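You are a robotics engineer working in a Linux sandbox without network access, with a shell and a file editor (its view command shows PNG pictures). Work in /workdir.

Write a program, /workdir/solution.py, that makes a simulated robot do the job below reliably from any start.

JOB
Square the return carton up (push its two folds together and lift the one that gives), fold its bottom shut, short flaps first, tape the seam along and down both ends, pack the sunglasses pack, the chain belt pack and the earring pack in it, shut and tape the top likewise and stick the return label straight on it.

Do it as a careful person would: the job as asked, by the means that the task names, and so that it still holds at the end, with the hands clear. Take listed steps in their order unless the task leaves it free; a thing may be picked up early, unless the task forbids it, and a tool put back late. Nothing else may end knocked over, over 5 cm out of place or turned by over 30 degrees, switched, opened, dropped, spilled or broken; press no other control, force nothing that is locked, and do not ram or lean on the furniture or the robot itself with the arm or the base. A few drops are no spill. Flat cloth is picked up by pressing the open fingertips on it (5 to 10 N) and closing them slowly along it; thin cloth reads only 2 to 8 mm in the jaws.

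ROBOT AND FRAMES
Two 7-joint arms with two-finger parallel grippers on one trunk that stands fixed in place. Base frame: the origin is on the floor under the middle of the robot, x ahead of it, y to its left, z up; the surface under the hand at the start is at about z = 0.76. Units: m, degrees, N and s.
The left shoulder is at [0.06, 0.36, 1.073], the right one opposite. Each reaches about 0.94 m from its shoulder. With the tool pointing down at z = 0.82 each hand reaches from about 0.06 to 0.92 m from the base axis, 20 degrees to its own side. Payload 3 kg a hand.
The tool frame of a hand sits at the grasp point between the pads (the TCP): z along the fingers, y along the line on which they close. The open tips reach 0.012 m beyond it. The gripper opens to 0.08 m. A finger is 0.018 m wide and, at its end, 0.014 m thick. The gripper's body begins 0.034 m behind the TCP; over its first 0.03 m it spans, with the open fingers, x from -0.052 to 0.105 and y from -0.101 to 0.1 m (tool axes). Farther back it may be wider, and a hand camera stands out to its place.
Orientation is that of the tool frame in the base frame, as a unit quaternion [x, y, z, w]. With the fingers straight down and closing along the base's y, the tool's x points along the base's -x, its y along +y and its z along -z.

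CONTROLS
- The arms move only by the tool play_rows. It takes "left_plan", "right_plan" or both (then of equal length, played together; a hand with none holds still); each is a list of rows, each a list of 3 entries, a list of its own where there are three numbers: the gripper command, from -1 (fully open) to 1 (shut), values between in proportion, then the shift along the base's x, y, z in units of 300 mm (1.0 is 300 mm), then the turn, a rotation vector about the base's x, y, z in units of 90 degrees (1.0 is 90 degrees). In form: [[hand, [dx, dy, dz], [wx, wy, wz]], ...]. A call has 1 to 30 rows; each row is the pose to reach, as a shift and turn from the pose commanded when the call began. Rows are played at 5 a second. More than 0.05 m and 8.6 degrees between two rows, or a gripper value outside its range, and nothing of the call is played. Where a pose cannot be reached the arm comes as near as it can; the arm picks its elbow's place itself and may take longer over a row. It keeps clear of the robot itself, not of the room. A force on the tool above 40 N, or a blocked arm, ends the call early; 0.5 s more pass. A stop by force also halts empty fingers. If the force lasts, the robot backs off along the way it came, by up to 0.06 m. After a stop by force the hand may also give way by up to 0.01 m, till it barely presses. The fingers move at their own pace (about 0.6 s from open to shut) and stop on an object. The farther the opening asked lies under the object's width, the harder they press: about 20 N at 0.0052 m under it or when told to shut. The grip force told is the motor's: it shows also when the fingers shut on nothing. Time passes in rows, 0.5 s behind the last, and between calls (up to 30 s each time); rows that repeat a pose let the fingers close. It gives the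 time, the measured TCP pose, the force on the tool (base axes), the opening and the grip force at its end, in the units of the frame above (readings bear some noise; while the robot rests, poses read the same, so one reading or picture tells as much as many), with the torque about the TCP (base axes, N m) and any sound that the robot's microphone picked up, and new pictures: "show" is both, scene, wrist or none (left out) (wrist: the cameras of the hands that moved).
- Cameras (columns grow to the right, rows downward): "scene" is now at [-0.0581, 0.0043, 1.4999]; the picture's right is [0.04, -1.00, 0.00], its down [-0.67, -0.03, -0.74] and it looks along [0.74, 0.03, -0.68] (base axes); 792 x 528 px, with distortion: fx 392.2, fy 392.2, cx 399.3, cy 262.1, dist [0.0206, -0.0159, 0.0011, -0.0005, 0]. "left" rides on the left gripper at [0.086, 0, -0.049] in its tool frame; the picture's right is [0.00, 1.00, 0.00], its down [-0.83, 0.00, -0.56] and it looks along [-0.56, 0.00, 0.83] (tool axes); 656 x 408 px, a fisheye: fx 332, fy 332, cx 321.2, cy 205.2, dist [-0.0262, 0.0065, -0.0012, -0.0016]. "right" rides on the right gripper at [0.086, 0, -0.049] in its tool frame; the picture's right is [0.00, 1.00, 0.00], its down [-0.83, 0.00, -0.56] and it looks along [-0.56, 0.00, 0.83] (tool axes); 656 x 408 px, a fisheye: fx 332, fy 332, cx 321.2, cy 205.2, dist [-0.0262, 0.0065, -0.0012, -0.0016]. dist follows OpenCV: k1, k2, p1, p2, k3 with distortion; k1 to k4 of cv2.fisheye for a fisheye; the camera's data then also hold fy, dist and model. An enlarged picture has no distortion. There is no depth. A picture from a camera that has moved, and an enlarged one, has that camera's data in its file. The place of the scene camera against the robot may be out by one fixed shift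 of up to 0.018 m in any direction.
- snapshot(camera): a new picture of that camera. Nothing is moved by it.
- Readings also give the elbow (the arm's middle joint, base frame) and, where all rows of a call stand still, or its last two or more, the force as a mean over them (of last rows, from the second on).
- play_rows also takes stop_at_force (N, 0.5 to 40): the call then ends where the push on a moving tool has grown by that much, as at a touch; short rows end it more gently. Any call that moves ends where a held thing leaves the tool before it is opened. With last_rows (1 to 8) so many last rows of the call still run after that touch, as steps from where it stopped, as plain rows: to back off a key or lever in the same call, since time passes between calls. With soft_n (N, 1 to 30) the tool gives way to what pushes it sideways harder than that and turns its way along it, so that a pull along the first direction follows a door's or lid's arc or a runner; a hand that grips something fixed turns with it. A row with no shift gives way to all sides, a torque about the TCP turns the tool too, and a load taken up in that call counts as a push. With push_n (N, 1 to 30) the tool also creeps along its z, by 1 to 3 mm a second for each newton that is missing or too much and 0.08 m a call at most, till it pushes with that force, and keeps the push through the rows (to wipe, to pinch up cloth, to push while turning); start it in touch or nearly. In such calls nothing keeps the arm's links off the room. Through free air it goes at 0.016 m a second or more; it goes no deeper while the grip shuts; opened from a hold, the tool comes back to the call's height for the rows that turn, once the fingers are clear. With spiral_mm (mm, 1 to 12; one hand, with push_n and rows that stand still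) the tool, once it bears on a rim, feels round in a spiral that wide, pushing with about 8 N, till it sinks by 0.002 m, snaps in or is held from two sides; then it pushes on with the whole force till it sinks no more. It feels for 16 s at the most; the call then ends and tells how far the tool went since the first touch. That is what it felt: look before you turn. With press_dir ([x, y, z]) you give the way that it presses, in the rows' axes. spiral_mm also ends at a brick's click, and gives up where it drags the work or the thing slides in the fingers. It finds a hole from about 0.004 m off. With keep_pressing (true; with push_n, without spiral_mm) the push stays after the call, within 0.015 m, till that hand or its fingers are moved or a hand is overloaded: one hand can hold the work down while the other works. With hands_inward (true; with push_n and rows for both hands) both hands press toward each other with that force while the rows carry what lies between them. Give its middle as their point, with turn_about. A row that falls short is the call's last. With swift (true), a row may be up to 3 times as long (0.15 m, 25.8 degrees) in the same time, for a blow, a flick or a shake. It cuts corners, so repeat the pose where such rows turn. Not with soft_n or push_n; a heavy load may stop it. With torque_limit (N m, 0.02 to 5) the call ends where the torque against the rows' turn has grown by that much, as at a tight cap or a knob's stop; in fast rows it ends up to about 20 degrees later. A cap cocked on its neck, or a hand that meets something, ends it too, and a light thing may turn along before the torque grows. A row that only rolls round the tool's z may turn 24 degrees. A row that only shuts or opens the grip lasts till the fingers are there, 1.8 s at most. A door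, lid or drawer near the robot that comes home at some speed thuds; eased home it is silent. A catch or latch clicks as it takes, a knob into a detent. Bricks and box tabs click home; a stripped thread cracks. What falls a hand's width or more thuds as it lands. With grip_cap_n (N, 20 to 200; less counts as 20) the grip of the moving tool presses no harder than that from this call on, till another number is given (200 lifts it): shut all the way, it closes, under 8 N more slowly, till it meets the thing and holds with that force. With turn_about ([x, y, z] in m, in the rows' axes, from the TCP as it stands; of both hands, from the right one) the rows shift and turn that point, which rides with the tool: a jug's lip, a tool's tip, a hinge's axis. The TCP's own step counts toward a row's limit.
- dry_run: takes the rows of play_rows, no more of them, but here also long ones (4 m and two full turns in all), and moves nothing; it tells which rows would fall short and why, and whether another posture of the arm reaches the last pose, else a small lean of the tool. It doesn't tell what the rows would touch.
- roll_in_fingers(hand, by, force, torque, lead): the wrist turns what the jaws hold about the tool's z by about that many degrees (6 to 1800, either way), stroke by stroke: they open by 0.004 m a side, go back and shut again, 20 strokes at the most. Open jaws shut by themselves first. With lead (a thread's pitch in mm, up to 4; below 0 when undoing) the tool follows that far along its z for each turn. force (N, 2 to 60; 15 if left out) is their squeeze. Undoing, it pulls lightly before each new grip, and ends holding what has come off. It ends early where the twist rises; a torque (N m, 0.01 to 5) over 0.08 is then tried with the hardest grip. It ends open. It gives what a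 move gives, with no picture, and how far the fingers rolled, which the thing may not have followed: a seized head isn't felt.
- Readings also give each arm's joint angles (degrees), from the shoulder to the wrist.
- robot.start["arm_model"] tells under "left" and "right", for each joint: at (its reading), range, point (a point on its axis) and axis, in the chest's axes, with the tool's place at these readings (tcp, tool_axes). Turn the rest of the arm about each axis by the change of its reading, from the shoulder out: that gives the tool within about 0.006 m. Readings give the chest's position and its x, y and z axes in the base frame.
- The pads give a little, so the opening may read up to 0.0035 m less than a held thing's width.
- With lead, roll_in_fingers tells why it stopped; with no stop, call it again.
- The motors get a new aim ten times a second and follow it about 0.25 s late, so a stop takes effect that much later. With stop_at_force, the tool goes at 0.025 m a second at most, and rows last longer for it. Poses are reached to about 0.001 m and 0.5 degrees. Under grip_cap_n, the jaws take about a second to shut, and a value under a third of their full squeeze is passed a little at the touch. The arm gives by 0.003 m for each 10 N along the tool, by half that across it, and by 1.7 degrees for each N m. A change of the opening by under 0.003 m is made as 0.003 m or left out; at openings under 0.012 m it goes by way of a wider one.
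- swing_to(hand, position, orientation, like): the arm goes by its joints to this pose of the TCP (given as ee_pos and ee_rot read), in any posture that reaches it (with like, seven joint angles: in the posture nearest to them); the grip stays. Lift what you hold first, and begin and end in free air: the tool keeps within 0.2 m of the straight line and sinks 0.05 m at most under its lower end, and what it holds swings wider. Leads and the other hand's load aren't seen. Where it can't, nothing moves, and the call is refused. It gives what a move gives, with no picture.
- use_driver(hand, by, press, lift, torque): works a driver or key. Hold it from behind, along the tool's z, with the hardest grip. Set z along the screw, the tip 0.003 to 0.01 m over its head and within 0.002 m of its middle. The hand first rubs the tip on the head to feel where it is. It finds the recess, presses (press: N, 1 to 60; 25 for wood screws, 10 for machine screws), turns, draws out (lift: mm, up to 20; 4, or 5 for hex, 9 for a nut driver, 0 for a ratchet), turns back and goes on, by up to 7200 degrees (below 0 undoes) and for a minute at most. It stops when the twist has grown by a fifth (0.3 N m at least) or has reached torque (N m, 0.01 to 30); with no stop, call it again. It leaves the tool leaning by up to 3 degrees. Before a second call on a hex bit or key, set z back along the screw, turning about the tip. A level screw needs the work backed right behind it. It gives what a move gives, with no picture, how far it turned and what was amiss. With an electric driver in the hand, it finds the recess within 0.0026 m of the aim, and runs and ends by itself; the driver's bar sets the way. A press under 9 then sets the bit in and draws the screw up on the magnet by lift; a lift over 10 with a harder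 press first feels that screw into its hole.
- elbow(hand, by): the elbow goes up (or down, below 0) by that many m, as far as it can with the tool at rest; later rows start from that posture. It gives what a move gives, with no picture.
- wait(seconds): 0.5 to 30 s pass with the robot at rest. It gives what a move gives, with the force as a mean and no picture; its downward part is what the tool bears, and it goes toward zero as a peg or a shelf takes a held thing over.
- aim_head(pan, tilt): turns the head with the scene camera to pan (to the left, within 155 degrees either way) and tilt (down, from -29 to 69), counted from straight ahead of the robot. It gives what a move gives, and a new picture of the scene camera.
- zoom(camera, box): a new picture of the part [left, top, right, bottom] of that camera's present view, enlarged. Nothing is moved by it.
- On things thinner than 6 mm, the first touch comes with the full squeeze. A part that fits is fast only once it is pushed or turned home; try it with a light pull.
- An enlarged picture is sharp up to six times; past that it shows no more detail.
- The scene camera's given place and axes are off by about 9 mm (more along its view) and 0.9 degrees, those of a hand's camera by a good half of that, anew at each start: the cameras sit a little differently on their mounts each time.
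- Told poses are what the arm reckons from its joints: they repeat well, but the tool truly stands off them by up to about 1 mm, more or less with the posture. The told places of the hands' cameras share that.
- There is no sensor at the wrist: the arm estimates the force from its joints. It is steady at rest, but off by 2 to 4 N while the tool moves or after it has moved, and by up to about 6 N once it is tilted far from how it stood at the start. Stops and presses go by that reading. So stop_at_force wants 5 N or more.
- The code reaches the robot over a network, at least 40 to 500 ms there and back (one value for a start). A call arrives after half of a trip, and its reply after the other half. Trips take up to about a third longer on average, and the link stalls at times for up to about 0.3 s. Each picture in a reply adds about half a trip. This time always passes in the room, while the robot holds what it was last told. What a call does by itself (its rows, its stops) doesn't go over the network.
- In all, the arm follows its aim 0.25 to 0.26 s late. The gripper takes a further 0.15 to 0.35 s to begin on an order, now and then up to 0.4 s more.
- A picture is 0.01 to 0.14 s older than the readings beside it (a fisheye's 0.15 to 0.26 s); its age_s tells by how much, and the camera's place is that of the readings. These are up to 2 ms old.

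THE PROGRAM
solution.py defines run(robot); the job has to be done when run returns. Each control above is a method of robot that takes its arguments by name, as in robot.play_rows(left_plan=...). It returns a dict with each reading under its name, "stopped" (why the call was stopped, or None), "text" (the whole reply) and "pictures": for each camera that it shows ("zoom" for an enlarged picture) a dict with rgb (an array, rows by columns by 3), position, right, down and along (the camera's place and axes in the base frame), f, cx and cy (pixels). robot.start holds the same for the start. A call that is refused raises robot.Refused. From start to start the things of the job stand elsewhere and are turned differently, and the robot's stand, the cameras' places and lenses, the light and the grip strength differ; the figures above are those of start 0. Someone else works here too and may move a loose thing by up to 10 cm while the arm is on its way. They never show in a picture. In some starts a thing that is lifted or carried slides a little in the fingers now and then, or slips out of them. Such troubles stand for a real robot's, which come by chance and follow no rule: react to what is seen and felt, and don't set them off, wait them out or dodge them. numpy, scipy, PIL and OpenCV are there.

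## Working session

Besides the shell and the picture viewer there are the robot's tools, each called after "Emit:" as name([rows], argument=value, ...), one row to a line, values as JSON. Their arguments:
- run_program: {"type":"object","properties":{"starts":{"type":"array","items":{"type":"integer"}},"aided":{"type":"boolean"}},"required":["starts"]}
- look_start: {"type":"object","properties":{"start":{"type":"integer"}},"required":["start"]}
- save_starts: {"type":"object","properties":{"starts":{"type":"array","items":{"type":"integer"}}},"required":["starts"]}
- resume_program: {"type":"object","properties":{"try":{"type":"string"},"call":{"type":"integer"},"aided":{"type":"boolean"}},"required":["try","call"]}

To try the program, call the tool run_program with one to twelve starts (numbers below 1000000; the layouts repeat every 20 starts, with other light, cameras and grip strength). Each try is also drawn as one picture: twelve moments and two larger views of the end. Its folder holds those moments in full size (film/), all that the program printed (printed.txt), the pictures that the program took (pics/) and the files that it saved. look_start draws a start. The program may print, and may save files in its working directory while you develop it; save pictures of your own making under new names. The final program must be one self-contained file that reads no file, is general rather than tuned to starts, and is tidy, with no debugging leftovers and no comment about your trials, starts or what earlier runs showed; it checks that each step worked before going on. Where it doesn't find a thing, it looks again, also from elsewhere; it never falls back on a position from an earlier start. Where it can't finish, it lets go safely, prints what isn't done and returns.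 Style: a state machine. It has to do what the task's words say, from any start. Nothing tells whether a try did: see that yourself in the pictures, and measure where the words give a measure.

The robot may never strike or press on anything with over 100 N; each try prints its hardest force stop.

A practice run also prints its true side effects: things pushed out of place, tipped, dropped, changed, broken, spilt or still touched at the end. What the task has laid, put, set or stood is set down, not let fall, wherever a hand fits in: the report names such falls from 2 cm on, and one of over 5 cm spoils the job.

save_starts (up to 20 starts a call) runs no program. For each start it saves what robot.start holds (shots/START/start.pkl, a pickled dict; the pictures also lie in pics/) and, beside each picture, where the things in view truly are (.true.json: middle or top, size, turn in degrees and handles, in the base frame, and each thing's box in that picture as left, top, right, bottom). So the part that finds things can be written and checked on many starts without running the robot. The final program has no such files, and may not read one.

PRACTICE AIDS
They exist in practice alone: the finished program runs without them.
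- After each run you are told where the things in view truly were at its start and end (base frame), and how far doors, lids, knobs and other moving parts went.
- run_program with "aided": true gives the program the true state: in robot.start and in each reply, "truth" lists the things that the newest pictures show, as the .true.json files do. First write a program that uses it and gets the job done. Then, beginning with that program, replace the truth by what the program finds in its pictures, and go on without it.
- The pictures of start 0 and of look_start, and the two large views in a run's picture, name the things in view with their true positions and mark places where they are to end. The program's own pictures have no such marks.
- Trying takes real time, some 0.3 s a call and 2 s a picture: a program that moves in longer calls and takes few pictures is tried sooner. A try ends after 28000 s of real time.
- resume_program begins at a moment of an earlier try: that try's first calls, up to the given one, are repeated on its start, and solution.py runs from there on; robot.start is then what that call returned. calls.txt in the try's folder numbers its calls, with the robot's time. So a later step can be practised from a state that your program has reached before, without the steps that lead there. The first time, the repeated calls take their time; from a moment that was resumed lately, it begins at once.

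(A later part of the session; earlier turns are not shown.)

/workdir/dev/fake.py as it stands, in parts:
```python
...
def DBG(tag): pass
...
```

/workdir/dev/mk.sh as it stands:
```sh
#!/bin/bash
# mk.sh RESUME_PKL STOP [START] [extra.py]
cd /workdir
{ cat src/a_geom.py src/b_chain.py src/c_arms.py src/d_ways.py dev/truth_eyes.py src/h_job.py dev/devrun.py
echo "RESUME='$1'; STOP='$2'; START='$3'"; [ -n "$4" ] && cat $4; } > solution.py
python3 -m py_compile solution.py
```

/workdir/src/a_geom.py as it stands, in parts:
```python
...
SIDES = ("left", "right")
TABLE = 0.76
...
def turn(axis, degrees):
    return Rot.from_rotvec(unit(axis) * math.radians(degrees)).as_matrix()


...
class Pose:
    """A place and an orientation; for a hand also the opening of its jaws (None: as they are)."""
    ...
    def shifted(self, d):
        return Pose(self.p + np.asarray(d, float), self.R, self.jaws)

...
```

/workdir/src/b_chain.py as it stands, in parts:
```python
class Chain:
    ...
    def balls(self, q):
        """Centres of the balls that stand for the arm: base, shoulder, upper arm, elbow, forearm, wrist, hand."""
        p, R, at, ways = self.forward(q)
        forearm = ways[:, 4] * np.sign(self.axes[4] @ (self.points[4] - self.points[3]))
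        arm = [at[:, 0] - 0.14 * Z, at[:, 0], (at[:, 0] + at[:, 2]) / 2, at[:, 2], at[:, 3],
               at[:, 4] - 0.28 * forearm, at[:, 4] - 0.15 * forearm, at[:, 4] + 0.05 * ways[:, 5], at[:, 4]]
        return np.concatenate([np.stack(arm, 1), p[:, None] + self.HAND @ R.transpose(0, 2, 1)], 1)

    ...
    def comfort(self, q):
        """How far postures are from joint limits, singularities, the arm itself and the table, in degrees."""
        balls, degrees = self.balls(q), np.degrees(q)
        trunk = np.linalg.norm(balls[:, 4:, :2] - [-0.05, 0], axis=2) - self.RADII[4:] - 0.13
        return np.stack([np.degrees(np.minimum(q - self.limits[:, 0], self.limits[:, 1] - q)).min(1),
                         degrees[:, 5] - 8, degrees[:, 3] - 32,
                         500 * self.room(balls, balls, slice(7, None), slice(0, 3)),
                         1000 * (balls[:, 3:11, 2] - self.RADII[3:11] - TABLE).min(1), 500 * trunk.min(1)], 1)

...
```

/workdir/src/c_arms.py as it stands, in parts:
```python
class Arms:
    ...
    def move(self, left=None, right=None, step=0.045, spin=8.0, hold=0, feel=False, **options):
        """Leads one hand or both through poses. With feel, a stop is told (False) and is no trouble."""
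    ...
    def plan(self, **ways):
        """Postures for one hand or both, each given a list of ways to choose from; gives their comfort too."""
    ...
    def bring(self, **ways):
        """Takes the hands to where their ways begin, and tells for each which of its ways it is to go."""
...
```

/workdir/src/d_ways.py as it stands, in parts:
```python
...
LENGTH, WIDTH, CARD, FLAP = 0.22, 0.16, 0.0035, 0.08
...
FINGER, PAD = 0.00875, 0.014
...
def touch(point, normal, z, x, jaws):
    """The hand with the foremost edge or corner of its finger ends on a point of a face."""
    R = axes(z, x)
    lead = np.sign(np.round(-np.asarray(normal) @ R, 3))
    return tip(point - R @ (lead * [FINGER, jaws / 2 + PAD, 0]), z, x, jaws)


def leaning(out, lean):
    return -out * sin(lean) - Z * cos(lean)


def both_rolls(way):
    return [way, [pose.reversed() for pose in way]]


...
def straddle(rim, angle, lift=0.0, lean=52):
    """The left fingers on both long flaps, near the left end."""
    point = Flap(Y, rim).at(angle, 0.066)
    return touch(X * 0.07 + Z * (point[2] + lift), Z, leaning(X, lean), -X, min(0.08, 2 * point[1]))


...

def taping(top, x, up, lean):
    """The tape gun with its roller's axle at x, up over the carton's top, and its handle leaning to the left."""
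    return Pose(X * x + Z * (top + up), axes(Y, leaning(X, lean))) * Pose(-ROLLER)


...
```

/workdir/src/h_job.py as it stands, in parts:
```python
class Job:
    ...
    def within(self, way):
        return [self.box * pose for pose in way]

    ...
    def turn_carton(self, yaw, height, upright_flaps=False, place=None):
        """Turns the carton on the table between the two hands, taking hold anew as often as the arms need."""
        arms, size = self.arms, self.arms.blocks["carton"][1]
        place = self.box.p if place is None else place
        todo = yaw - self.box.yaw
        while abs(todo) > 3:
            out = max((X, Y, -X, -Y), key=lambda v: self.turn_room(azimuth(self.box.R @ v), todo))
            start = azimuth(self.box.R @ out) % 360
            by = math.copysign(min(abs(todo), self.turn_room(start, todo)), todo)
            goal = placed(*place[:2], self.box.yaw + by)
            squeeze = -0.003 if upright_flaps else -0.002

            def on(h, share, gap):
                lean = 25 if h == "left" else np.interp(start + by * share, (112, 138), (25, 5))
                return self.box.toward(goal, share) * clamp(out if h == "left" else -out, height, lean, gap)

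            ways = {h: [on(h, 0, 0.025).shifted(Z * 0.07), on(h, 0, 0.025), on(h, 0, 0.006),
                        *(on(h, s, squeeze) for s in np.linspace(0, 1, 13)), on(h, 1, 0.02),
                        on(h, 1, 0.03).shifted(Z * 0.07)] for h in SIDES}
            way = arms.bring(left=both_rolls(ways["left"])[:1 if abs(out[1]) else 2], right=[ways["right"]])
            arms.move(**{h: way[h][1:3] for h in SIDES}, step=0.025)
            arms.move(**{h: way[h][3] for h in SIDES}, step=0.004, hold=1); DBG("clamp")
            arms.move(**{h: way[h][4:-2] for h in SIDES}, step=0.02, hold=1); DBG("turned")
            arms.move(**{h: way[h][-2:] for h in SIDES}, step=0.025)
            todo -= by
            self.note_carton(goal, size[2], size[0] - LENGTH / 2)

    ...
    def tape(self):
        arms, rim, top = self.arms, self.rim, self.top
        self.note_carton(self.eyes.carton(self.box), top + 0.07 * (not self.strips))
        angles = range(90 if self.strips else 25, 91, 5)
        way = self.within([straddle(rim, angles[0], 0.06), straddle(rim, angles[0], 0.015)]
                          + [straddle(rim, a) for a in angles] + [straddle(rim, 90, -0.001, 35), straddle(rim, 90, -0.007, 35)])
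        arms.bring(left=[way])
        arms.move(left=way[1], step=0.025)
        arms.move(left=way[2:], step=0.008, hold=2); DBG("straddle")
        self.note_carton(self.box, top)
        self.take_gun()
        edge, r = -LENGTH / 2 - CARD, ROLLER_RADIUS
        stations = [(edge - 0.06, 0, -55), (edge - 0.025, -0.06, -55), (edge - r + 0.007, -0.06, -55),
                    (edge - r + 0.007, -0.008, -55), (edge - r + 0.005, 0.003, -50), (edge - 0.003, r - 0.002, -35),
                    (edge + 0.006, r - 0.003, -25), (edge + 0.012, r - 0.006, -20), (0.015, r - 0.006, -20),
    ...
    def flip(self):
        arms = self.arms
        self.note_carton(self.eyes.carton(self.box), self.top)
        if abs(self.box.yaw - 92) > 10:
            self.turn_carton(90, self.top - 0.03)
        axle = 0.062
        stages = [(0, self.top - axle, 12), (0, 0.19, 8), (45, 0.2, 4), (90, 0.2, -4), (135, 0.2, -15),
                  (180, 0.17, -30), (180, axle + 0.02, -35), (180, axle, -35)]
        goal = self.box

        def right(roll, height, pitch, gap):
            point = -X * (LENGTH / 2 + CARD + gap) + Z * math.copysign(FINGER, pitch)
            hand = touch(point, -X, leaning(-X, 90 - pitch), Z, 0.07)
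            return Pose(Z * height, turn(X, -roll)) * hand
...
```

```bash
cd /workdir; export OMP_NUM_THREADS=1; python3 - <<'E'
p='/workdir/src/b_chain.py'; s=open(p).read()
s=s.replace("1000 * (balls[:, 3:11, 2] - self.RADII[3:11] - TABLE).min(1), 500","1000 * (balls[:, 3:10, 2] - self.RADII[3:10] - TABLE - 0.05).min(1), 500")
open(p,'w').write(s)
p='/workdir/src/d_ways.py'; s=open(p).read()
s=s.replace('''def taping(''','''def flipping(out, roll, pitch, height, gap):
    """Open fingers on an end wall of the carton as it rolls about a level axle at this height."""
    point = out * (LENGTH / 2 + CARD + gap) + Z * math.copysign(FINGER, pitch)
    return Pose(Z * height, turn(X, roll)) * touch(point, out, leaning(out, 90 - pitch), -Z, 0.07)


def taping(''')
open(p,'w').write(s)
p='/workdir/src/h_job.py'; s=open(p).read()
a=s.index("        axle = 0.062"); b=s.index("        arms.move(**{h: way[h][1:3] for h in SIDES}, step=0.025)\n        arms.move(**{h: way[h][3] for h in SIDES}, step=0.004, hold=1); DBG(\"clamp\")\n        arms.move(**{h: way[h][4:-3]")
s=s[:a]+'''        axle, goal = 0.085, self.box
        stages = [(0, 33, self.top - axle), (0, 25, 0.17), (45, 12, 0.19), (90, 2, 0.19), (90, -2, 0.19), (135, -12, 0.19),
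                  (180, -24, 0.16), (180, -24, axle + 0.015), (180, -24, axle)]

        def ways(out, sense):
            first, *_, last = rolled = [(out, sense * roll, pitch, height) for roll, pitch, height in stages]
            return [self.within([flipping(*first, 0.04).shifted(Z * 0.08), flipping(*first, 0.025), flipping(*first, 0.006),
                                 *(flipping(*s, -0.003) for s in rolled), flipping(*last, 0.015),
                                 flipping(*last, 0.04).shifted(Z * 0.12)])]

        way = arms.bring(**max(({"left": ways(X, s), "right": ways(-X, s)} for s in (1, -1)), key=lambda w: arms.plan(**w)[0]))
'''+s[b:]
open(p,'w').write(s)
E
python3 dev/fake.py | cut -c1-230
```

```text
 0 t=838 n=339 cpu=9 tapeb 17lJ m-21 | spreadt 6arms m-2 | tapet 15lJ m-3 sunglasses left 23;chain belt right 39;earring left 33;
 1 t=840 n=343 cpu=9 tapet 11r6 m-3 | tapet 11r6 sunglasses left 40;chain belt right 40;earring left 31;
 2 t=883 n=366 cpu=10 packt 30l6 m-2 | tapet 13r6 m-3 sunglasses left 29;chain belt left 41;earring left 35;
 3 t=854 n=351 cpu=10 squareb 10l6 | fold_shortb 24r6 m-3 | tapeb 5lJ | tapeb 7lJ | tapet 6l6 sunglasses right 38;chain belt right 32;earring right 42;
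 4 t=831 n=341 cpu=9 tapeb 9lb | tapeb 8lJ | spreadt 11arms | packt 30r6 m-2 | tapet 10l6 m-1 sunglasses right 30;chain belt right 38;earring right 33;
 5 t=821 n=335 cpu=9 squareb 10l6 | fold_longb 19arms m-2 | tapeb 11lJ | spreadt 11arms | tapet 9l6 sunglasses left 43;chain belt right 40;earring right 35;
 6 t=871 n=364 cpu=9 tapeb 6lJ m-3 | tapeb 5lJ | spreadt 16arms m-4 | tapet 5l6 | tapet 12l6 sunglasses right 40;chain belt left 32;earring right 38;
 7 t=868 n=357 cpu=9 tapeb 9lJ | spreadt 10arms | tapet 16lJ m-3 sunglasses left 25;chain belt right 49;earring left 31;
 8 t=816 n=338 cpu=9 tapeb 1lJ | tapeb 0lJ | spreadt 15arms m-3 | tapet 5l6 sunglasses right 41;chain belt right 37;earring right 42;
 9 t=853 n=357 cpu=9 tapeb 7lJ m-7 | spreadt 11arms | tapet 9l6 sunglasses left 36;chain belt right 43;earring right 35;
10 t=837 n=343 cpu=9 tapeb 11lJ | tapet 15lJ m-13 sunglasses left 24;chain belt right 41;earring right 35;
11 t=841 n=344 cpu=10 tapeb 0lJ | tapeb 8l6 | packt 31r6 m-2 | tapet 13lb m-2 | tapet 11l6 sunglasses right 31;chain belt right 36;earring right 40;
12 t=866 n=359 cpu=9 tapeb 6rb | tapeb 6rb | tapet 16lJ m-17 sunglasses left 32;chain belt left 47;earring left 34;
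13 t=856 n=356 cpu=10 tapeb 11lJ m-6 | tapeb 11lJ | spreadt 12arms | tapet 8r6 m-2 | tapet 8r6 sunglasses left 39;chain belt right 43;earring right 44;
14 t=850 n=347 cpu=9 tapeb 6rb | tapeb 6rb | tapet 16lJ m-3 sunglasses left 29;chain belt right 47;earring left 34;
15 t=834 n=337 cpu=9 tapeb -5rb | tapeb -5rb | spreadt 11arms | tapet 16r6 m-2 sunglasses left 34;chain belt left 43;earring left 34;
16 t=882 n=363 cpu=9 tapeb 8lb m-3 | tapeb 7lJ | flipt 27l6 m-1 | spreadt 12arms | packt 35r6 m-1 | packt 32l6 m-3 | tapet 10l6 m-1 sunglasses right 35;chain belt left 38;earring left 32;
17 t=831 n=336 cpu=9 tapeb 1lJ m-3 | tapeb 10l6 | spreadt 11arms | packt 31r6 m-2 | tapet 14lJ m-3 | tapet 11l6 sunglasses right 31;chain belt right 38;earring right 33;
18 t=854 n=349 cpu=9 tapeb 4lJ | tapeb 8lJ | packt 35r6 m-1 | tapet 10lb m-2 | tapet 11l6 sunglasses right 35;chain belt right 37;earring right 35;
19 t=838 n=340 cpu=9 tapeb 0lJ m-3 | tapeb 6l6 | spreadt 14arms m-1 | tapet 9lJ m-3 | tapet 5lJ sunglasses right 36;chain belt right 35;earring right 44;
```

```bash
cd /workdir; export OMP_NUM_THREADS=1; python3 - <<'E'
p='/workdir/src/h_job.py'; s=open(p).read()
s=s.replace("straddle(rim, 90, -0.007, 35)])\n        arms.bring(left=[way])","straddle(rim, 90, -0.007, 35)])\n        way = arms.bring(left=both_rolls(way))[\"left\"]")
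open(p,'w').write(s)
E
cat > /tmp/x.py <<'E'
SEE=('flipped','spread','in','released','held','first','both','straddle')
E
dev/mk.sh /workdir/runs/033_start4/state_160.pkl label "" /tmp/x.py
```

```text
(no output)
```

Emit:
resume_program(try="runs/033_start4", call=160, aided=true)

```text
start 4: the program ran to its end; ended at 453 s after 33 calls; force stops 1, the hardest at 40 N; side effects: return carton back bottom is still touched; return carton front bottom is still touched; picture: runs/034_start4/film.png
truly, at the start (base frame, m): return carton middle [0.576, -0.169, 0.762], turned -93.0 degrees; sunglasses pack middle [0.717, 0.073, 0.78], turned -89.0 degrees; return carton inside top [0.531, -0.167, 0.843], turned -93.0 degrees; chain belt pack middle [0.533, 0.075, 0.778], turned 137.0 degrees; earring pack middle [0.537, 0.192, 0.774], turned -92.0 degrees; return label middle [0.673, 0.253, 0.835], turned -119.0 degrees; return carton back wall middle [0.567, -0.329, 0.771], turned to 178.0 degrees (shut 90.0, open 0.0); return carton back top flap middle [0.659, -0.334, 0.771], turned to 0.0 degrees (shut 90.0, open 0.0); return carton back bottom flap middle [0.476, -0.324, 0.771], turned to 0.0 degrees (shut 90.0, open 0.0); return carton right bottom flap middle [0.478, -0.354, 0.765], turned to -0.0 degrees (shut 90.0, open 0.0); return carton front top flap middle [0.667, -0.174, 0.762], turned to 0.0 degrees (shut 90.0, open 0.0); return carton left wall middle [0.577, -0.139, 0.768], turned to 2.0 degrees (shut 90.0, open 0.0); blue tape gun middle [0.654, -0.563, 0.789], turned 19.0 degrees; return carton front bottom flap middle [0.484, -0.164, 0.762], turned to 0.0 degrees (shut 90.0, open 0.0); return carton left top flap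 middle [0.664, -0.144, 0.768], turned to 0.0 degrees (shut 90.0, open 0.0); return carton left bottom flap middle [0.49, -0.135, 0.768], turned to 0.0 degrees (shut 90.0, open 0.0)
truly, at the end (base frame, m): return carton middle [0.601, -0.196, 0.891], turned 90.0 degrees; sunglasses pack middle [0.717, 0.073, 0.78], turned -89.0 degrees; return carton inside top [0.52, -0.196, 0.936], turned 90.0 degrees; chain belt pack middle [0.533, 0.075, 0.778], turned 137.0 degrees; earring pack middle [0.537, 0.192, 0.774], turned -92.0 degrees; return label middle [0.673, 0.253, 0.835], turned -119.0 degrees; return carton right bottom flap middle [0.52, -0.124, 0.938], turned to 89.9 degrees (shut 90.0, open 0.0); return carton left bottom flap middle [0.519, -0.267, 0.938], turned to 89.9 degrees (shut 90.0, open 0.0); return carton left wall middle [0.519, -0.307, 0.891], turned to 89.8 degrees (shut 90.0, open 0.0); return carton right wall middle [0.52, -0.084, 0.891], turned to 89.8 degrees (shut 90.0, open 0.0); return carton back bottom flap middle [0.478, -0.195, 0.942], turned to 90.2 degrees (shut 90.0, open 0.0); return carton front bottom flap middle [0.561, -0.196, 0.942], turned to 90.2 degrees (shut 90.0, open 0.0); return carton back wall middle [0.438, -0.195, 0.891], turned to 90.2 degrees (shut 90.0, open 0.0); return carton left top flap middle [0.519, -0.307, 0.804], turned to -0.0 degrees (shut 90.0, open 0.0); return carton right top flap middle [0.52, -0.084, 0.804], turned to 0.0 degrees (shut 90.0, open 0.0); return carton back top flap middle [0.437, -0.195, 0.8], turned to -1.0 degrees (shut 90.0, open 0.0)
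truly, parts that move: return carton back wall turns from 90 (shut) to 0 (open) degrees: 178 at the start, 90.1 to 178 on the way, 90.2 at the end; return carton back top flap turns from 90 (shut) to 0 (open) degrees: 0 at the start, -1.5 to 1.1 on the way, -1 at the end; return carton back bottom flap turns from 90 (shut) to 0 (open) degrees: 0 at the start, 0 to 90.3 on the way, 90.2 at the end; return carton right bottom flap turns from 90 (shut) to 0 (open) degrees: -0 at the start, -0 to 90 on the way, 89.9 at the end; return carton front top flap turns from 90 (shut) to 0 (open) degrees: 0 at the start, -3.5 to 1.6 on the way, -0.4 at the end; return carton left wall turns from 90 (shut) to 0 (open) degrees: 2 at the start, 2 to 89.9 on the way, 89.8 at the end; return carton front bottom flap turns from 90 (shut) to 0 (open) degrees: 0 at the start, 0 to 90.2 on the way, 90.2 at the end; return carton left top flap turns from 90 (shut) to 0 (open) degrees: 0 at the start, 0 to 0 on the way, -0 at the end
== flip call 160 t=377.4 rt=330
    carton [ 0.565 -0.195  0.891] 112.0 90 off [4. 3.] 0.0 BW=90 Bb=90 Bt=0 Fb=90 Ft=1 LW=90 Lb=90 Lt=-0 RW=90 Rb=90 Rt=-0
  clamp t=396.7 | l F[-1.0 5.5 0.3] o69.9 | r F[0.7 -4.0 -0.8] o69.9
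  turned t=400.2 | l F[0.6 4.1 -1.1] o69.9 | r F[0.0 -4.3 -0.8] o69.9
  clamp t=419.4 | l F[0.1 5.3 0.6] o69.9 | r F[-1.0 -7.9 0.4] o69.9
  flipped t=429.5 | l F[-1.6 7.7 2.6] o69.9 | r F[-1.7 -6.2 1.4] o69.9
      front [ -1. -32. 131.] yaw 0 tilt 90 Bb=90 Fb=90 LW=90 Lb=90 Rb=90
  down t=432.1 | l F[-0.5 5.6 0.5] o69.9 | r F[-2.1 -6.9 0.7] o69.9
    carton [ 0.515 -0.196  0.891] 90.0 90 off [-50.  -0.] 0.0 BW=90 Bb=90 Bt=0 Fb=90 Ft=-0 LW=90 Lb=90 Lt=-0 RW=90 Rb=90 Rt=0
== spread call 185 t=434.4 rt=400
Traceback (most recent call last):
  File "solution.py", line 931, in run
    try: state = getattr(job, state)()
                 ~~~~~~~~~~~~~~~~~~~^^
  File "solution.py", line 804, in spread
    arms.move(**{h: way[h][1] for h in SIDES}, step=0.02)
    ~~~~~~~~~^^^^^^^^^^^^^^^^^^^^^^^^^^^^^^^^^^^^^^^^^^^^
  File "solution.py", line 261, in move
    raise Trouble(self.last["stopped"] or f"the {short[0]} hand fell short")
<run_path>.Trouble: stopped in row 4 (left hand): the force on the tool passed its limit at 40 N (the readings are from after the stop); the commanded pose is now the measured one
  failed t=453.0 | l F[-3.0 4.4 6.0] o60.1 | r F[1.3 2.0 4.0] o59.9
```

```bash
cd /workdir; wc -l src/*.py dev/*.py; ls runs | tail -20
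```

```text
   117 src/a_geom.py
    85 src/b_chain.py
   168 src/c_arms.py
   163 src/d_ways.py
   272 src/h_job.py
   124 dev/base.py
    34 dev/cam.py
    62 dev/chain.py
    49 dev/dbg.py
    86 dev/devrun.py
    33 dev/e1.py
    25 dev/e10.py
    32 dev/e11.py
    45 dev/e12.py
    28 dev/e13.py
    19 dev/e14.py
    20 dev/e15.py
    47 dev/e2.py
    47 dev/e3.py
    47 dev/e4.py
    57 dev/e5.py
    19 dev/e6.py
    27 dev/e7.py
    30 dev/e8.py
    34 dev/e9.py
    96 dev/ex.py
    73 dev/fake.py
    52 dev/kin.py
    19 dev/lib0.py
    14 dev/mont.py
    48 dev/study1.py
    21 dev/study10.py
    38 dev/study11.py
    19 dev/study12.py
    17 dev/study13.py
    14 dev/study2.py
    40 dev/study3.py
    50 dev/study4.py
    46 dev/study5.py
    11 dev/study6.py
     6 dev/study7.py
    11 dev/study8.py
    13 dev/study9.py
     6 dev/truth.py
    42 dev/truth_eyes.py
  2306 total
017_start4
018_start4
019_start4
020_start4
021_start4
022_start4
023_start4
024_start4
025_start4
026_start4
027_start4
028_start0
028_start4
029_start0
029_start4
030_start4
031_start4
032_start4
033_start4
034_start4
```

```bash
cd /workdir; cat src/a_geom.py src/b_chain.py src/c_arms.py
```

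```text
import itertools
import math

import cv2
import numpy as np
from scipy.optimize import least_squares, minimize
from scipy.spatial.transform import Rotation as Rot

X, Y, Z = np.eye(3)
SIDES = ("left", "right")
TABLE = 0.76


def sin(degrees):
    return math.sin(math.radians(degrees))


def cos(degrees):
    return math.cos(math.radians(degrees))


def unit(v):
    return np.asarray(v, float) / np.linalg.norm(v)


def heading(degrees):
    return np.array([cos(degrees), sin(degrees), 0.0])


def azimuth(v):
    return math.degrees(math.atan2(v[1], v[0]))


def wrap(degrees, period=360.0):
    return (degrees + period / 2) % period - period / 2


def turn(axis, degrees):
    return Rot.from_rotvec(unit(axis) * math.radians(degrees)).as_matrix()


def axes(z, x):
    """The rotation whose z axis is z and whose x axis lies as near to x as it can."""
    z = unit(z)
    x = unit(np.asarray(x, float) - z * np.dot(x, z))
    return np.stack([x, np.cross(z, x), z], 1)


class Trouble(Exception):
    """A step did not work out."""


class Pose:
    """A place and an orientation; for a hand also the opening of its jaws (None: as they are)."""

    def __init__(self, p, R=None, jaws=None):
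        self.p = np.array(p, float)
        self.R = np.eye(3) if R is None else np.array(R, float)
        self.jaws = jaws

    def __mul__(self, other):
        if isinstance(other, Pose):
            return Pose(self.p + self.R @ other.p, self.R @ other.R, other.jaws)
        return self.p + np.asarray(other, float) @ self.R.T

    def inv(self):
        return Pose(-self.R.T @ self.p, self.R.T)

    def shifted(self, d):
        return Pose(self.p + np.asarray(d, float), self.R, self.jaws)

    def back(self, distance):
        return self.shifted(-distance * self.R[:, 2])

    def turned(self, axis, degrees, about=None):
        T = turn(axis, degrees)
        centre = self.p if about is None else np.asarray(about, float)
        return Pose(centre + T @ (self.p - centre), T @ self.R, self.jaws)

    def reversed(self):
        return self.turned(self.R[:, 2], 180)

    def opened(self, jaws):
        return Pose(self.p, self.R, jaws)

    def gap(self, other):
        return (float(np.linalg.norm(other.p - self.p)),
                math.degrees(Rot.from_matrix(other.R @ self.R.T).magnitude()))

    def toward(self, other, s):
        w = Rot.from_matrix(other.R @ self.R.T).as_rotvec()
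        jaws = other.jaws if None in (self.jaws, other.jaws) else self.jaws + s * (other.jaws - self.jaws)
        return Pose(self.p + s * (other.p - self.p), Rot.from_rotvec(s * w).as_matrix() @ self.R, jaws)

    @property
    def yaw(self):
        return azimuth(self.R[:, 0])


def placed(x, y, yaw, z=TABLE):
    return Pose([x, y, z], turn(Z, yaw))


def tip(point, z, x, jaws=None):
    """The tool pose that has the ends of the fingers at the point."""
    return Pose(point, axes(z, x), jaws).back(0.012)


def refine(poses, step, spin):
    """The same way, with poses put in between so that none is too far from the one before."""
    way = [poses[0]]
    for goal in poses[1:]:
        start = way[-1]
        distance, angle = start.gap(goal)
        n = max(1, math.ceil(max(distance / step, angle / spin) - 1e-6))
        way += [start.toward(goal, (k + 1) / n) for k in range(n)]
    return way


class Chain:
    """Kinematics of one arm, for many postures at once."""

    RADII = np.array([0.07, 0.07, 0.065, 0.065, 0.065, 0.06, 0.055, 0.05, 0.055, 0.05, 0.048, 0.04, 0.04, 0.025, 0.015])
    HAND = np.array([[0, 0, -0.21], [0, 0, -0.14], [0, 0.07, -0.07], [0, -0.07, -0.07], [0.096, 0, -0.069], [0, 0, 0]])

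    def __init__(self, model, chest):
        self.q0 = np.radians(model["at"])
        self.limits = np.radians(model["range"])
        self.points = np.array(model["point"]) + chest
        self.axes = np.array([unit(a) for a in model["axis"]])
        self.tcp = np.array(model["tcp"]) + chest
        self.tool = Rot.from_matrix(np.array(model["tool_axes"]).T).as_matrix()
        self.skews = [np.cross(np.eye(3), a) for a in self.axes]
        self.shoulder = self.points[0]

    def forward(self, q):
        R, t = np.tile(np.eye(3), (len(q), 1, 1)), np.zeros((len(q), 3))
        points, ways = [], []
        for i, K in enumerate(self.skews):
            points.append(R @ self.points[i] + t)
            ways.append(R @ self.axes[i])
            d = (q[:, i] - self.q0[i])[:, None, None]
            R = R @ (np.eye(3) + np.sin(d) * K + (1 - np.cos(d)) * (K @ K))
            t = points[-1] - R @ self.points[i]
        return R @ self.tcp + t, R @ self.tool, np.stack(points, 1), np.stack(ways, 1)

    def solve(self, q, pose, rounds):
        """The postures nearest to q that reach the pose, and by how much each misses it."""
        middle, half = self.limits.mean(1), np.ptp(self.limits, axis=1) / 2
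        for left in range(rounds, -1, -1):
            p, R, points, ways = self.forward(q)
            e = np.c_[pose.p - p, 0.3 * Rot.from_matrix(pose.R @ R.transpose(0, 2, 1)).as_rotvec()]
            if not left:
                return q, np.linalg.norm(e, axis=1)
            Jt = np.concatenate([np.cross(ways, p[:, None] - points), 0.3 * ways], 2)
            J = Jt.transpose(0, 2, 1)
            ease = -0.05 * ((q - middle) / half) ** 9 * (left > 2)
            e = e - (J @ ease[..., None])[..., 0]
            dq = ease + (Jt @ np.linalg.solve(J @ Jt + 1e-4 * np.eye(6), e[..., None]))[..., 0]
            dq *= np.minimum(1, 0.35 / (np.abs(dq).max(1, keepdims=True) + 1e-9))
            q = np.clip(q + dq, *self.limits.T)

    def balls(self, q):
        """Centres of the balls that stand for the arm: base, shoulder, upper arm, elbow, forearm, wrist, hand."""
        p, R, at, ways = self.forward(q)
        forearm = ways[:, 4] * np.sign(self.axes[4] @ (self.points[4] - self.points[3]))
        arm = [at[:, 0] - 0.14 * Z, at[:, 0], (at[:, 0] + at[:, 2]) / 2, at[:, 2], at[:, 3],
               at[:, 4] - 0.28 * forearm, at[:, 4] - 0.15 * forearm, at[:, 4] + 0.05 * ways[:, 5], at[:, 4]]
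        return np.concatenate([np.stack(arm, 1), p[:, None] + self.HAND @ R.transpose(0, 2, 1)], 1)

    def room(self, a, b, these=slice(None), those=slice(None)):
        d = np.linalg.norm(a[..., these, None, :] - b[..., None, those, :], axis=-1)
        return (d - self.RADII[these, None] - self.RADII[those]).min((-1, -2))

    def comfort(self, q):
        """How far postures are from joint limits, singularities, the arm itself and the table, in degrees."""
        balls, degrees = self.balls(q), np.degrees(q)
        trunk = np.linalg.norm(balls[:, 4:, :2] - [-0.05, 0], axis=2) - self.RADII[4:] - 0.13
        return np.stack([np.degrees(np.minimum(q - self.limits[:, 0], self.limits[:, 1] - q)).min(1),
                         degrees[:, 5] - 8, degrees[:, 3] - 32,
                         500 * self.room(balls, balls, slice(7, None), slice(0, 3)),
                         1000 * (balls[:, 3:10, 2] - self.RADII[3:10] - TABLE - 0.05).min(1), 500 * trunk.min(1)], 1)

    def seeds(self, pose):
        aim = math.radians(azimuth(pose.back(0.2).p - self.shoulder))
        shoulders = [(0, 0.2, 0), (0, -0.5, 0)] + [(s * a, b, -s * a) for s in (1, -1)
                                                   for a, b in ((0.8, 0.5), (1.2, 1.0), (1.0, -0.7))]
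        return np.array([[aim + a, b, c, 2.1, e, 1.2, g] for a, b, c in shoulders
                         for e in (-1.6, 0, 1.6) for g in (-2.8, -0.8, 1.2)])

    def follow(self, q, poses):
        """Leads postures along a way; gives those that get through, as (way, posture, joint), and their comfort."""
        track, worst = [], np.full((len(q), 6), 60.0)
        for k, pose in enumerate(refine(poses, 0.12, 25)):
            q, miss = self.solve(q, pose, 4 if k else 22)
            good = miss < 0.004
            q, worst, track = q[good], worst[good], [t[good] for t in track]
            if not len(q):
                break
            track.append(q)
            worst = np.minimum(worst, self.comfort(q))
        return np.array(track), worst


class Arms:
    """Moves the hands: along given ways by rows, and from one way to the next by planned swings."""

    def __init__(self, robot):
        self.robot, self.last = robot, robot.start
        chest = np.array(robot.start["chest position"])
        self.chains = {h: Chain(robot.start["arm_model"][h], chest) for h in SIDES}
        self.aim = {h: self.pose(h).opened(min(0.08, self.opening(h))) for h in SIDES}
        self.load = {h: [] for h in SIDES}
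        self.blocks = {}
        self.heard = []

    def pose(self, h):
        return Pose(self.last[h + "_ee_pos"], Rot.from_quat(self.last[h + "_ee_rot"]).as_matrix())

    def joints(self, h):
        return np.radians(self.last[h + "_joint angles"])

    def force(self, h):
        return np.array(self.last[h + "_ft_force"], float)

    def opening(self, h):
        return self.last[h + "_opening"]

    def call(self, control, **arguments):
        self.last = {**self.last, "stopped": None, **getattr(self.robot, control)(**arguments)}
        self.heard += [line[6:].strip() for line in self.last["text"].splitlines() if line.startswith("heard:")]
        return self.last

    def settle(self, *hands):
        for h in hands:
            self.aim[h] = self.pose(h).opened(self.aim[h].jaws)

    def move(self, left=None, right=None, step=0.045, spin=8.0, hold=0, feel=False, **options):
        """Leads one hand or both through poses. With feel, a stop is told (False) and is no trouble."""
        ways = {h: w if isinstance(w, list) else [w] for h, w in zip(SIDES, (left, right)) if w is not None}
        rows = {h: [self.aim[h]] for h in ways}
        for leg in range(max(map(len, ways.values()))):
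            goals = {h: w[min(leg, len(w) - 1)] for h, w in ways.items()}
            count = max(len(refine([rows[h][-1], goals[h]], step, spin)) - 1 for h in ways)
            for h, goal in goals.items():
                start = rows[h][-1]
                goal = goal.opened(start.jaws) if goal.jaws is None else goal
                rows[h] += [start.toward(goal, (k + 1) / count) for k in range(count)]
        rows = {h: r[1:] + r[-1:] * hold for h, r in rows.items()}
        total = len(next(iter(rows.values())))
        calls = math.ceil(total / 30)
        for c in range(calls):
            part = {h: r[c * total // calls:(c + 1) * total // calls] for h, r in rows.items()}
            self.call("play_rows", **{h + "_plan": [self.row(h, q) for q in r] for h, r in part.items()}, **options)
            self.aim.update({h: r[-1] for h, r in part.items()})
            short = [h for h in ways if np.any(np.array(self.aim[h].gap(self.pose(h))) > (0.018, 6))]
            if self.last["stopped"] or short:
                self.settle(*ways)
                if feel and self.last["stopped"]:
                    return False
                raise Trouble(self.last["stopped"] or f"the {short[0]} hand fell short")
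        return True

    def row(self, h, q):
        w = Rot.from_matrix(q.R @ self.aim[h].R.T).as_rotvec() / (math.pi / 2)
        return [float(np.clip(1 - q.jaws / 0.04, -1, 1)), ((q.p - self.aim[h].p) / 0.3).tolist(), w.tolist()]

    def grip(self, hold=0, **jaws):
        self.move(**{h: self.aim[h].opened(j) for h, j in jaws.items()}, hold=hold)

    def postures(self, h, ways):
        """The best few ways to do one of the given ways: (comfort, index of the way, postures along it)."""
        chain, found = self.chains[h], []
        for index, way in enumerate(ways):
            track, worst = chain.follow(np.r_[[self.joints(h)], chain.seeds(way[0])], way)
            if len(worst):
                ease = worst.min(1)
                rank = np.minimum(ease, 30) + 0.1 * ease - 1.5 * np.abs(track[0] - self.joints(h)).sum(1)
                found += [(rank[k], ease[k], index, track[:, k]) for k in np.argsort(-rank)[:8]]
        return sorted(found, key=lambda f: -f[0])[:12]

    def plan(self, **ways):
        """Postures for one hand or both, each given a list of ways to choose from; gives their comfort too."""
        chain, options = self.chains["left"], {}
        for h in SIDES:
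            found = self.postures(h, ways[h]) if h in ways else [(99, 99, None, self.joints(h)[None])]
            options[h] = [(*f, self.chains[h].balls(f[3][np.linspace(0, len(f[3]) - 1, 8).round().astype(int)]))
                          for f in found]
        best = (-math.inf, -math.inf, None)
        for left, right in itertools.product(*options.values()):
            room = 10 + 400 * chain.room(left[4], right[4], slice(2, None), slice(2, None)).min()
            rank = min(left[0], right[0], room) + 0.05 * (left[0] + right[0])
            if rank > best[0]:
                choice = {h: (f[2], f[3][0]) for h, f in zip(SIDES, (left, right)) if h in ways}
                best = (rank, min(left[1], right[1], room), choice)
        return best[1:]

    def bring(self, **ways):
        """Takes the hands to where their ways begin, and tells for each which of its ways it is to go."""
        _, choice = self.plan(**ways)
        if choice is None:
            raise Trouble("a pose is out of reach")
        chosen = {h: ways[h][index] for h, (index, _) in choice.items()}
        jaws = {h: w[0].jaws for h, w in chosen.items() if w[0].jaws not in (None, self.aim[h].jaws)}
        waiting = list(choice)
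        while waiting:
            routes = {h: self.route(h, chosen[h][0], choice[h][1]) for h in waiting}
            h = max(waiting, key=lambda k: routes[k][0])
            for q in routes[h][1]:
                self.swing(h, q)
            waiting.remove(h)
        self.move(**{h: w[0] for h, w in chosen.items()}, hold=2 if jaws else 0)
        return chosen

    def clearance(self, h, q):
        chain, other = self.chains[h], SIDES[h == "left"]
        balls, radii = chain.balls(q), chain.RADII
        room = np.minimum(chain.room(balls, self.chains[other].balls(self.joints(other)[None]), slice(2, None)),
                          chain.comfort(q)[:, [3, 5]].min(1) / 500 + 0.03)
        p, R = chain.forward(q)[:2]
        for point, radius in self.load[h]:
            balls, radii = np.concatenate([balls, (p + R @ point)[:, None]], 1), np.r_[radii, radius]
        for pose, size in self.blocks.values():
            local = pose.inv() * balls[:, 3:]
            outside = np.dstack([np.abs(local[..., :2]), local[..., 2]]) - size
            distance = np.linalg.norm(np.maximum(outside, 0), axis=2) + np.minimum(outside.max(2), 0)
            room = np.minimum(room, (distance - radii[3:]).min(1))
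        return room

    def route(self, h, goal, posture):
        """Postures to swing through so that nothing is touched, and by how much that is missed (0: not at all)."""
        chain, start, best = self.chains[h], self.joints(h), None

        def raised(q, pose, lift):
            inward = unit((chain.shoulder - pose.p) * (X + Y)) * lift * 0.4
            outward = np.linalg.norm((chain.shoulder - pose.p)[:2]) < 0.5
            return [chain.solve(q[None], pose.shifted(Z * lift + (0 if outward else inward)), 10)[0][0]] if lift else []

        for first, last in ((0, 0), (0, 0.1), (0.1, 0), (0.1, 0.1), (0.2, 0.2), (0.3, 0.3)):
            stops = [start, *raised(start, self.pose(h), first), *raised(posture, goal, last), posture]
            q = np.concatenate([np.linspace(a, b, 12) for a, b in zip(stops, stops[1:])])
            room, places = self.clearance(h, q), chain.forward(q)[0]
            ends = [room[k] + 0.15 * np.linalg.norm(places - places[k], axis=1) for k in (0, -1)]
            miss = min(0.0, (room - np.minimum(0.04, np.minimum(*ends)) + 0.008).min())
            if best is None or miss > best[0] + 0.003:
                best = (miss, stops[1:])
            if not miss:
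                break
        return best

    def swing(self, h, posture, splits=2):
        chain, start = self.chains[h], self.joints(h)
        p, R = chain.forward(np.linspace(start, posture, 9))[:2]
        if np.abs(posture - start).max() < 0.02:
            return
        bent = np.linalg.norm(p - np.linspace(p[0], p[-1], 9), axis=1).max() > 0.17
        if not splits or not (bent or p[:, 2].min() < min(p[0, 2], p[-1, 2]) - 0.04):
            try:
                self.call("swing_to", hand=h, position=p[-1].tolist(), like=np.degrees(posture).tolist(),
                          orientation=Rot.from_matrix(R[-1]).as_quat().tolist())
            except self.robot.Refused as refusal:
                if not splits:
                    raise Trouble(f"no way for the {h} arm: {refusal}") from refusal
            else:
                self.settle(h)
                if self.last["stopped"]:
                    raise Trouble(self.last["stopped"])
                return
        self.swing(h, (start + posture) / 2, splits - 1)
        self.swing(h, posture, splits - 1)
```

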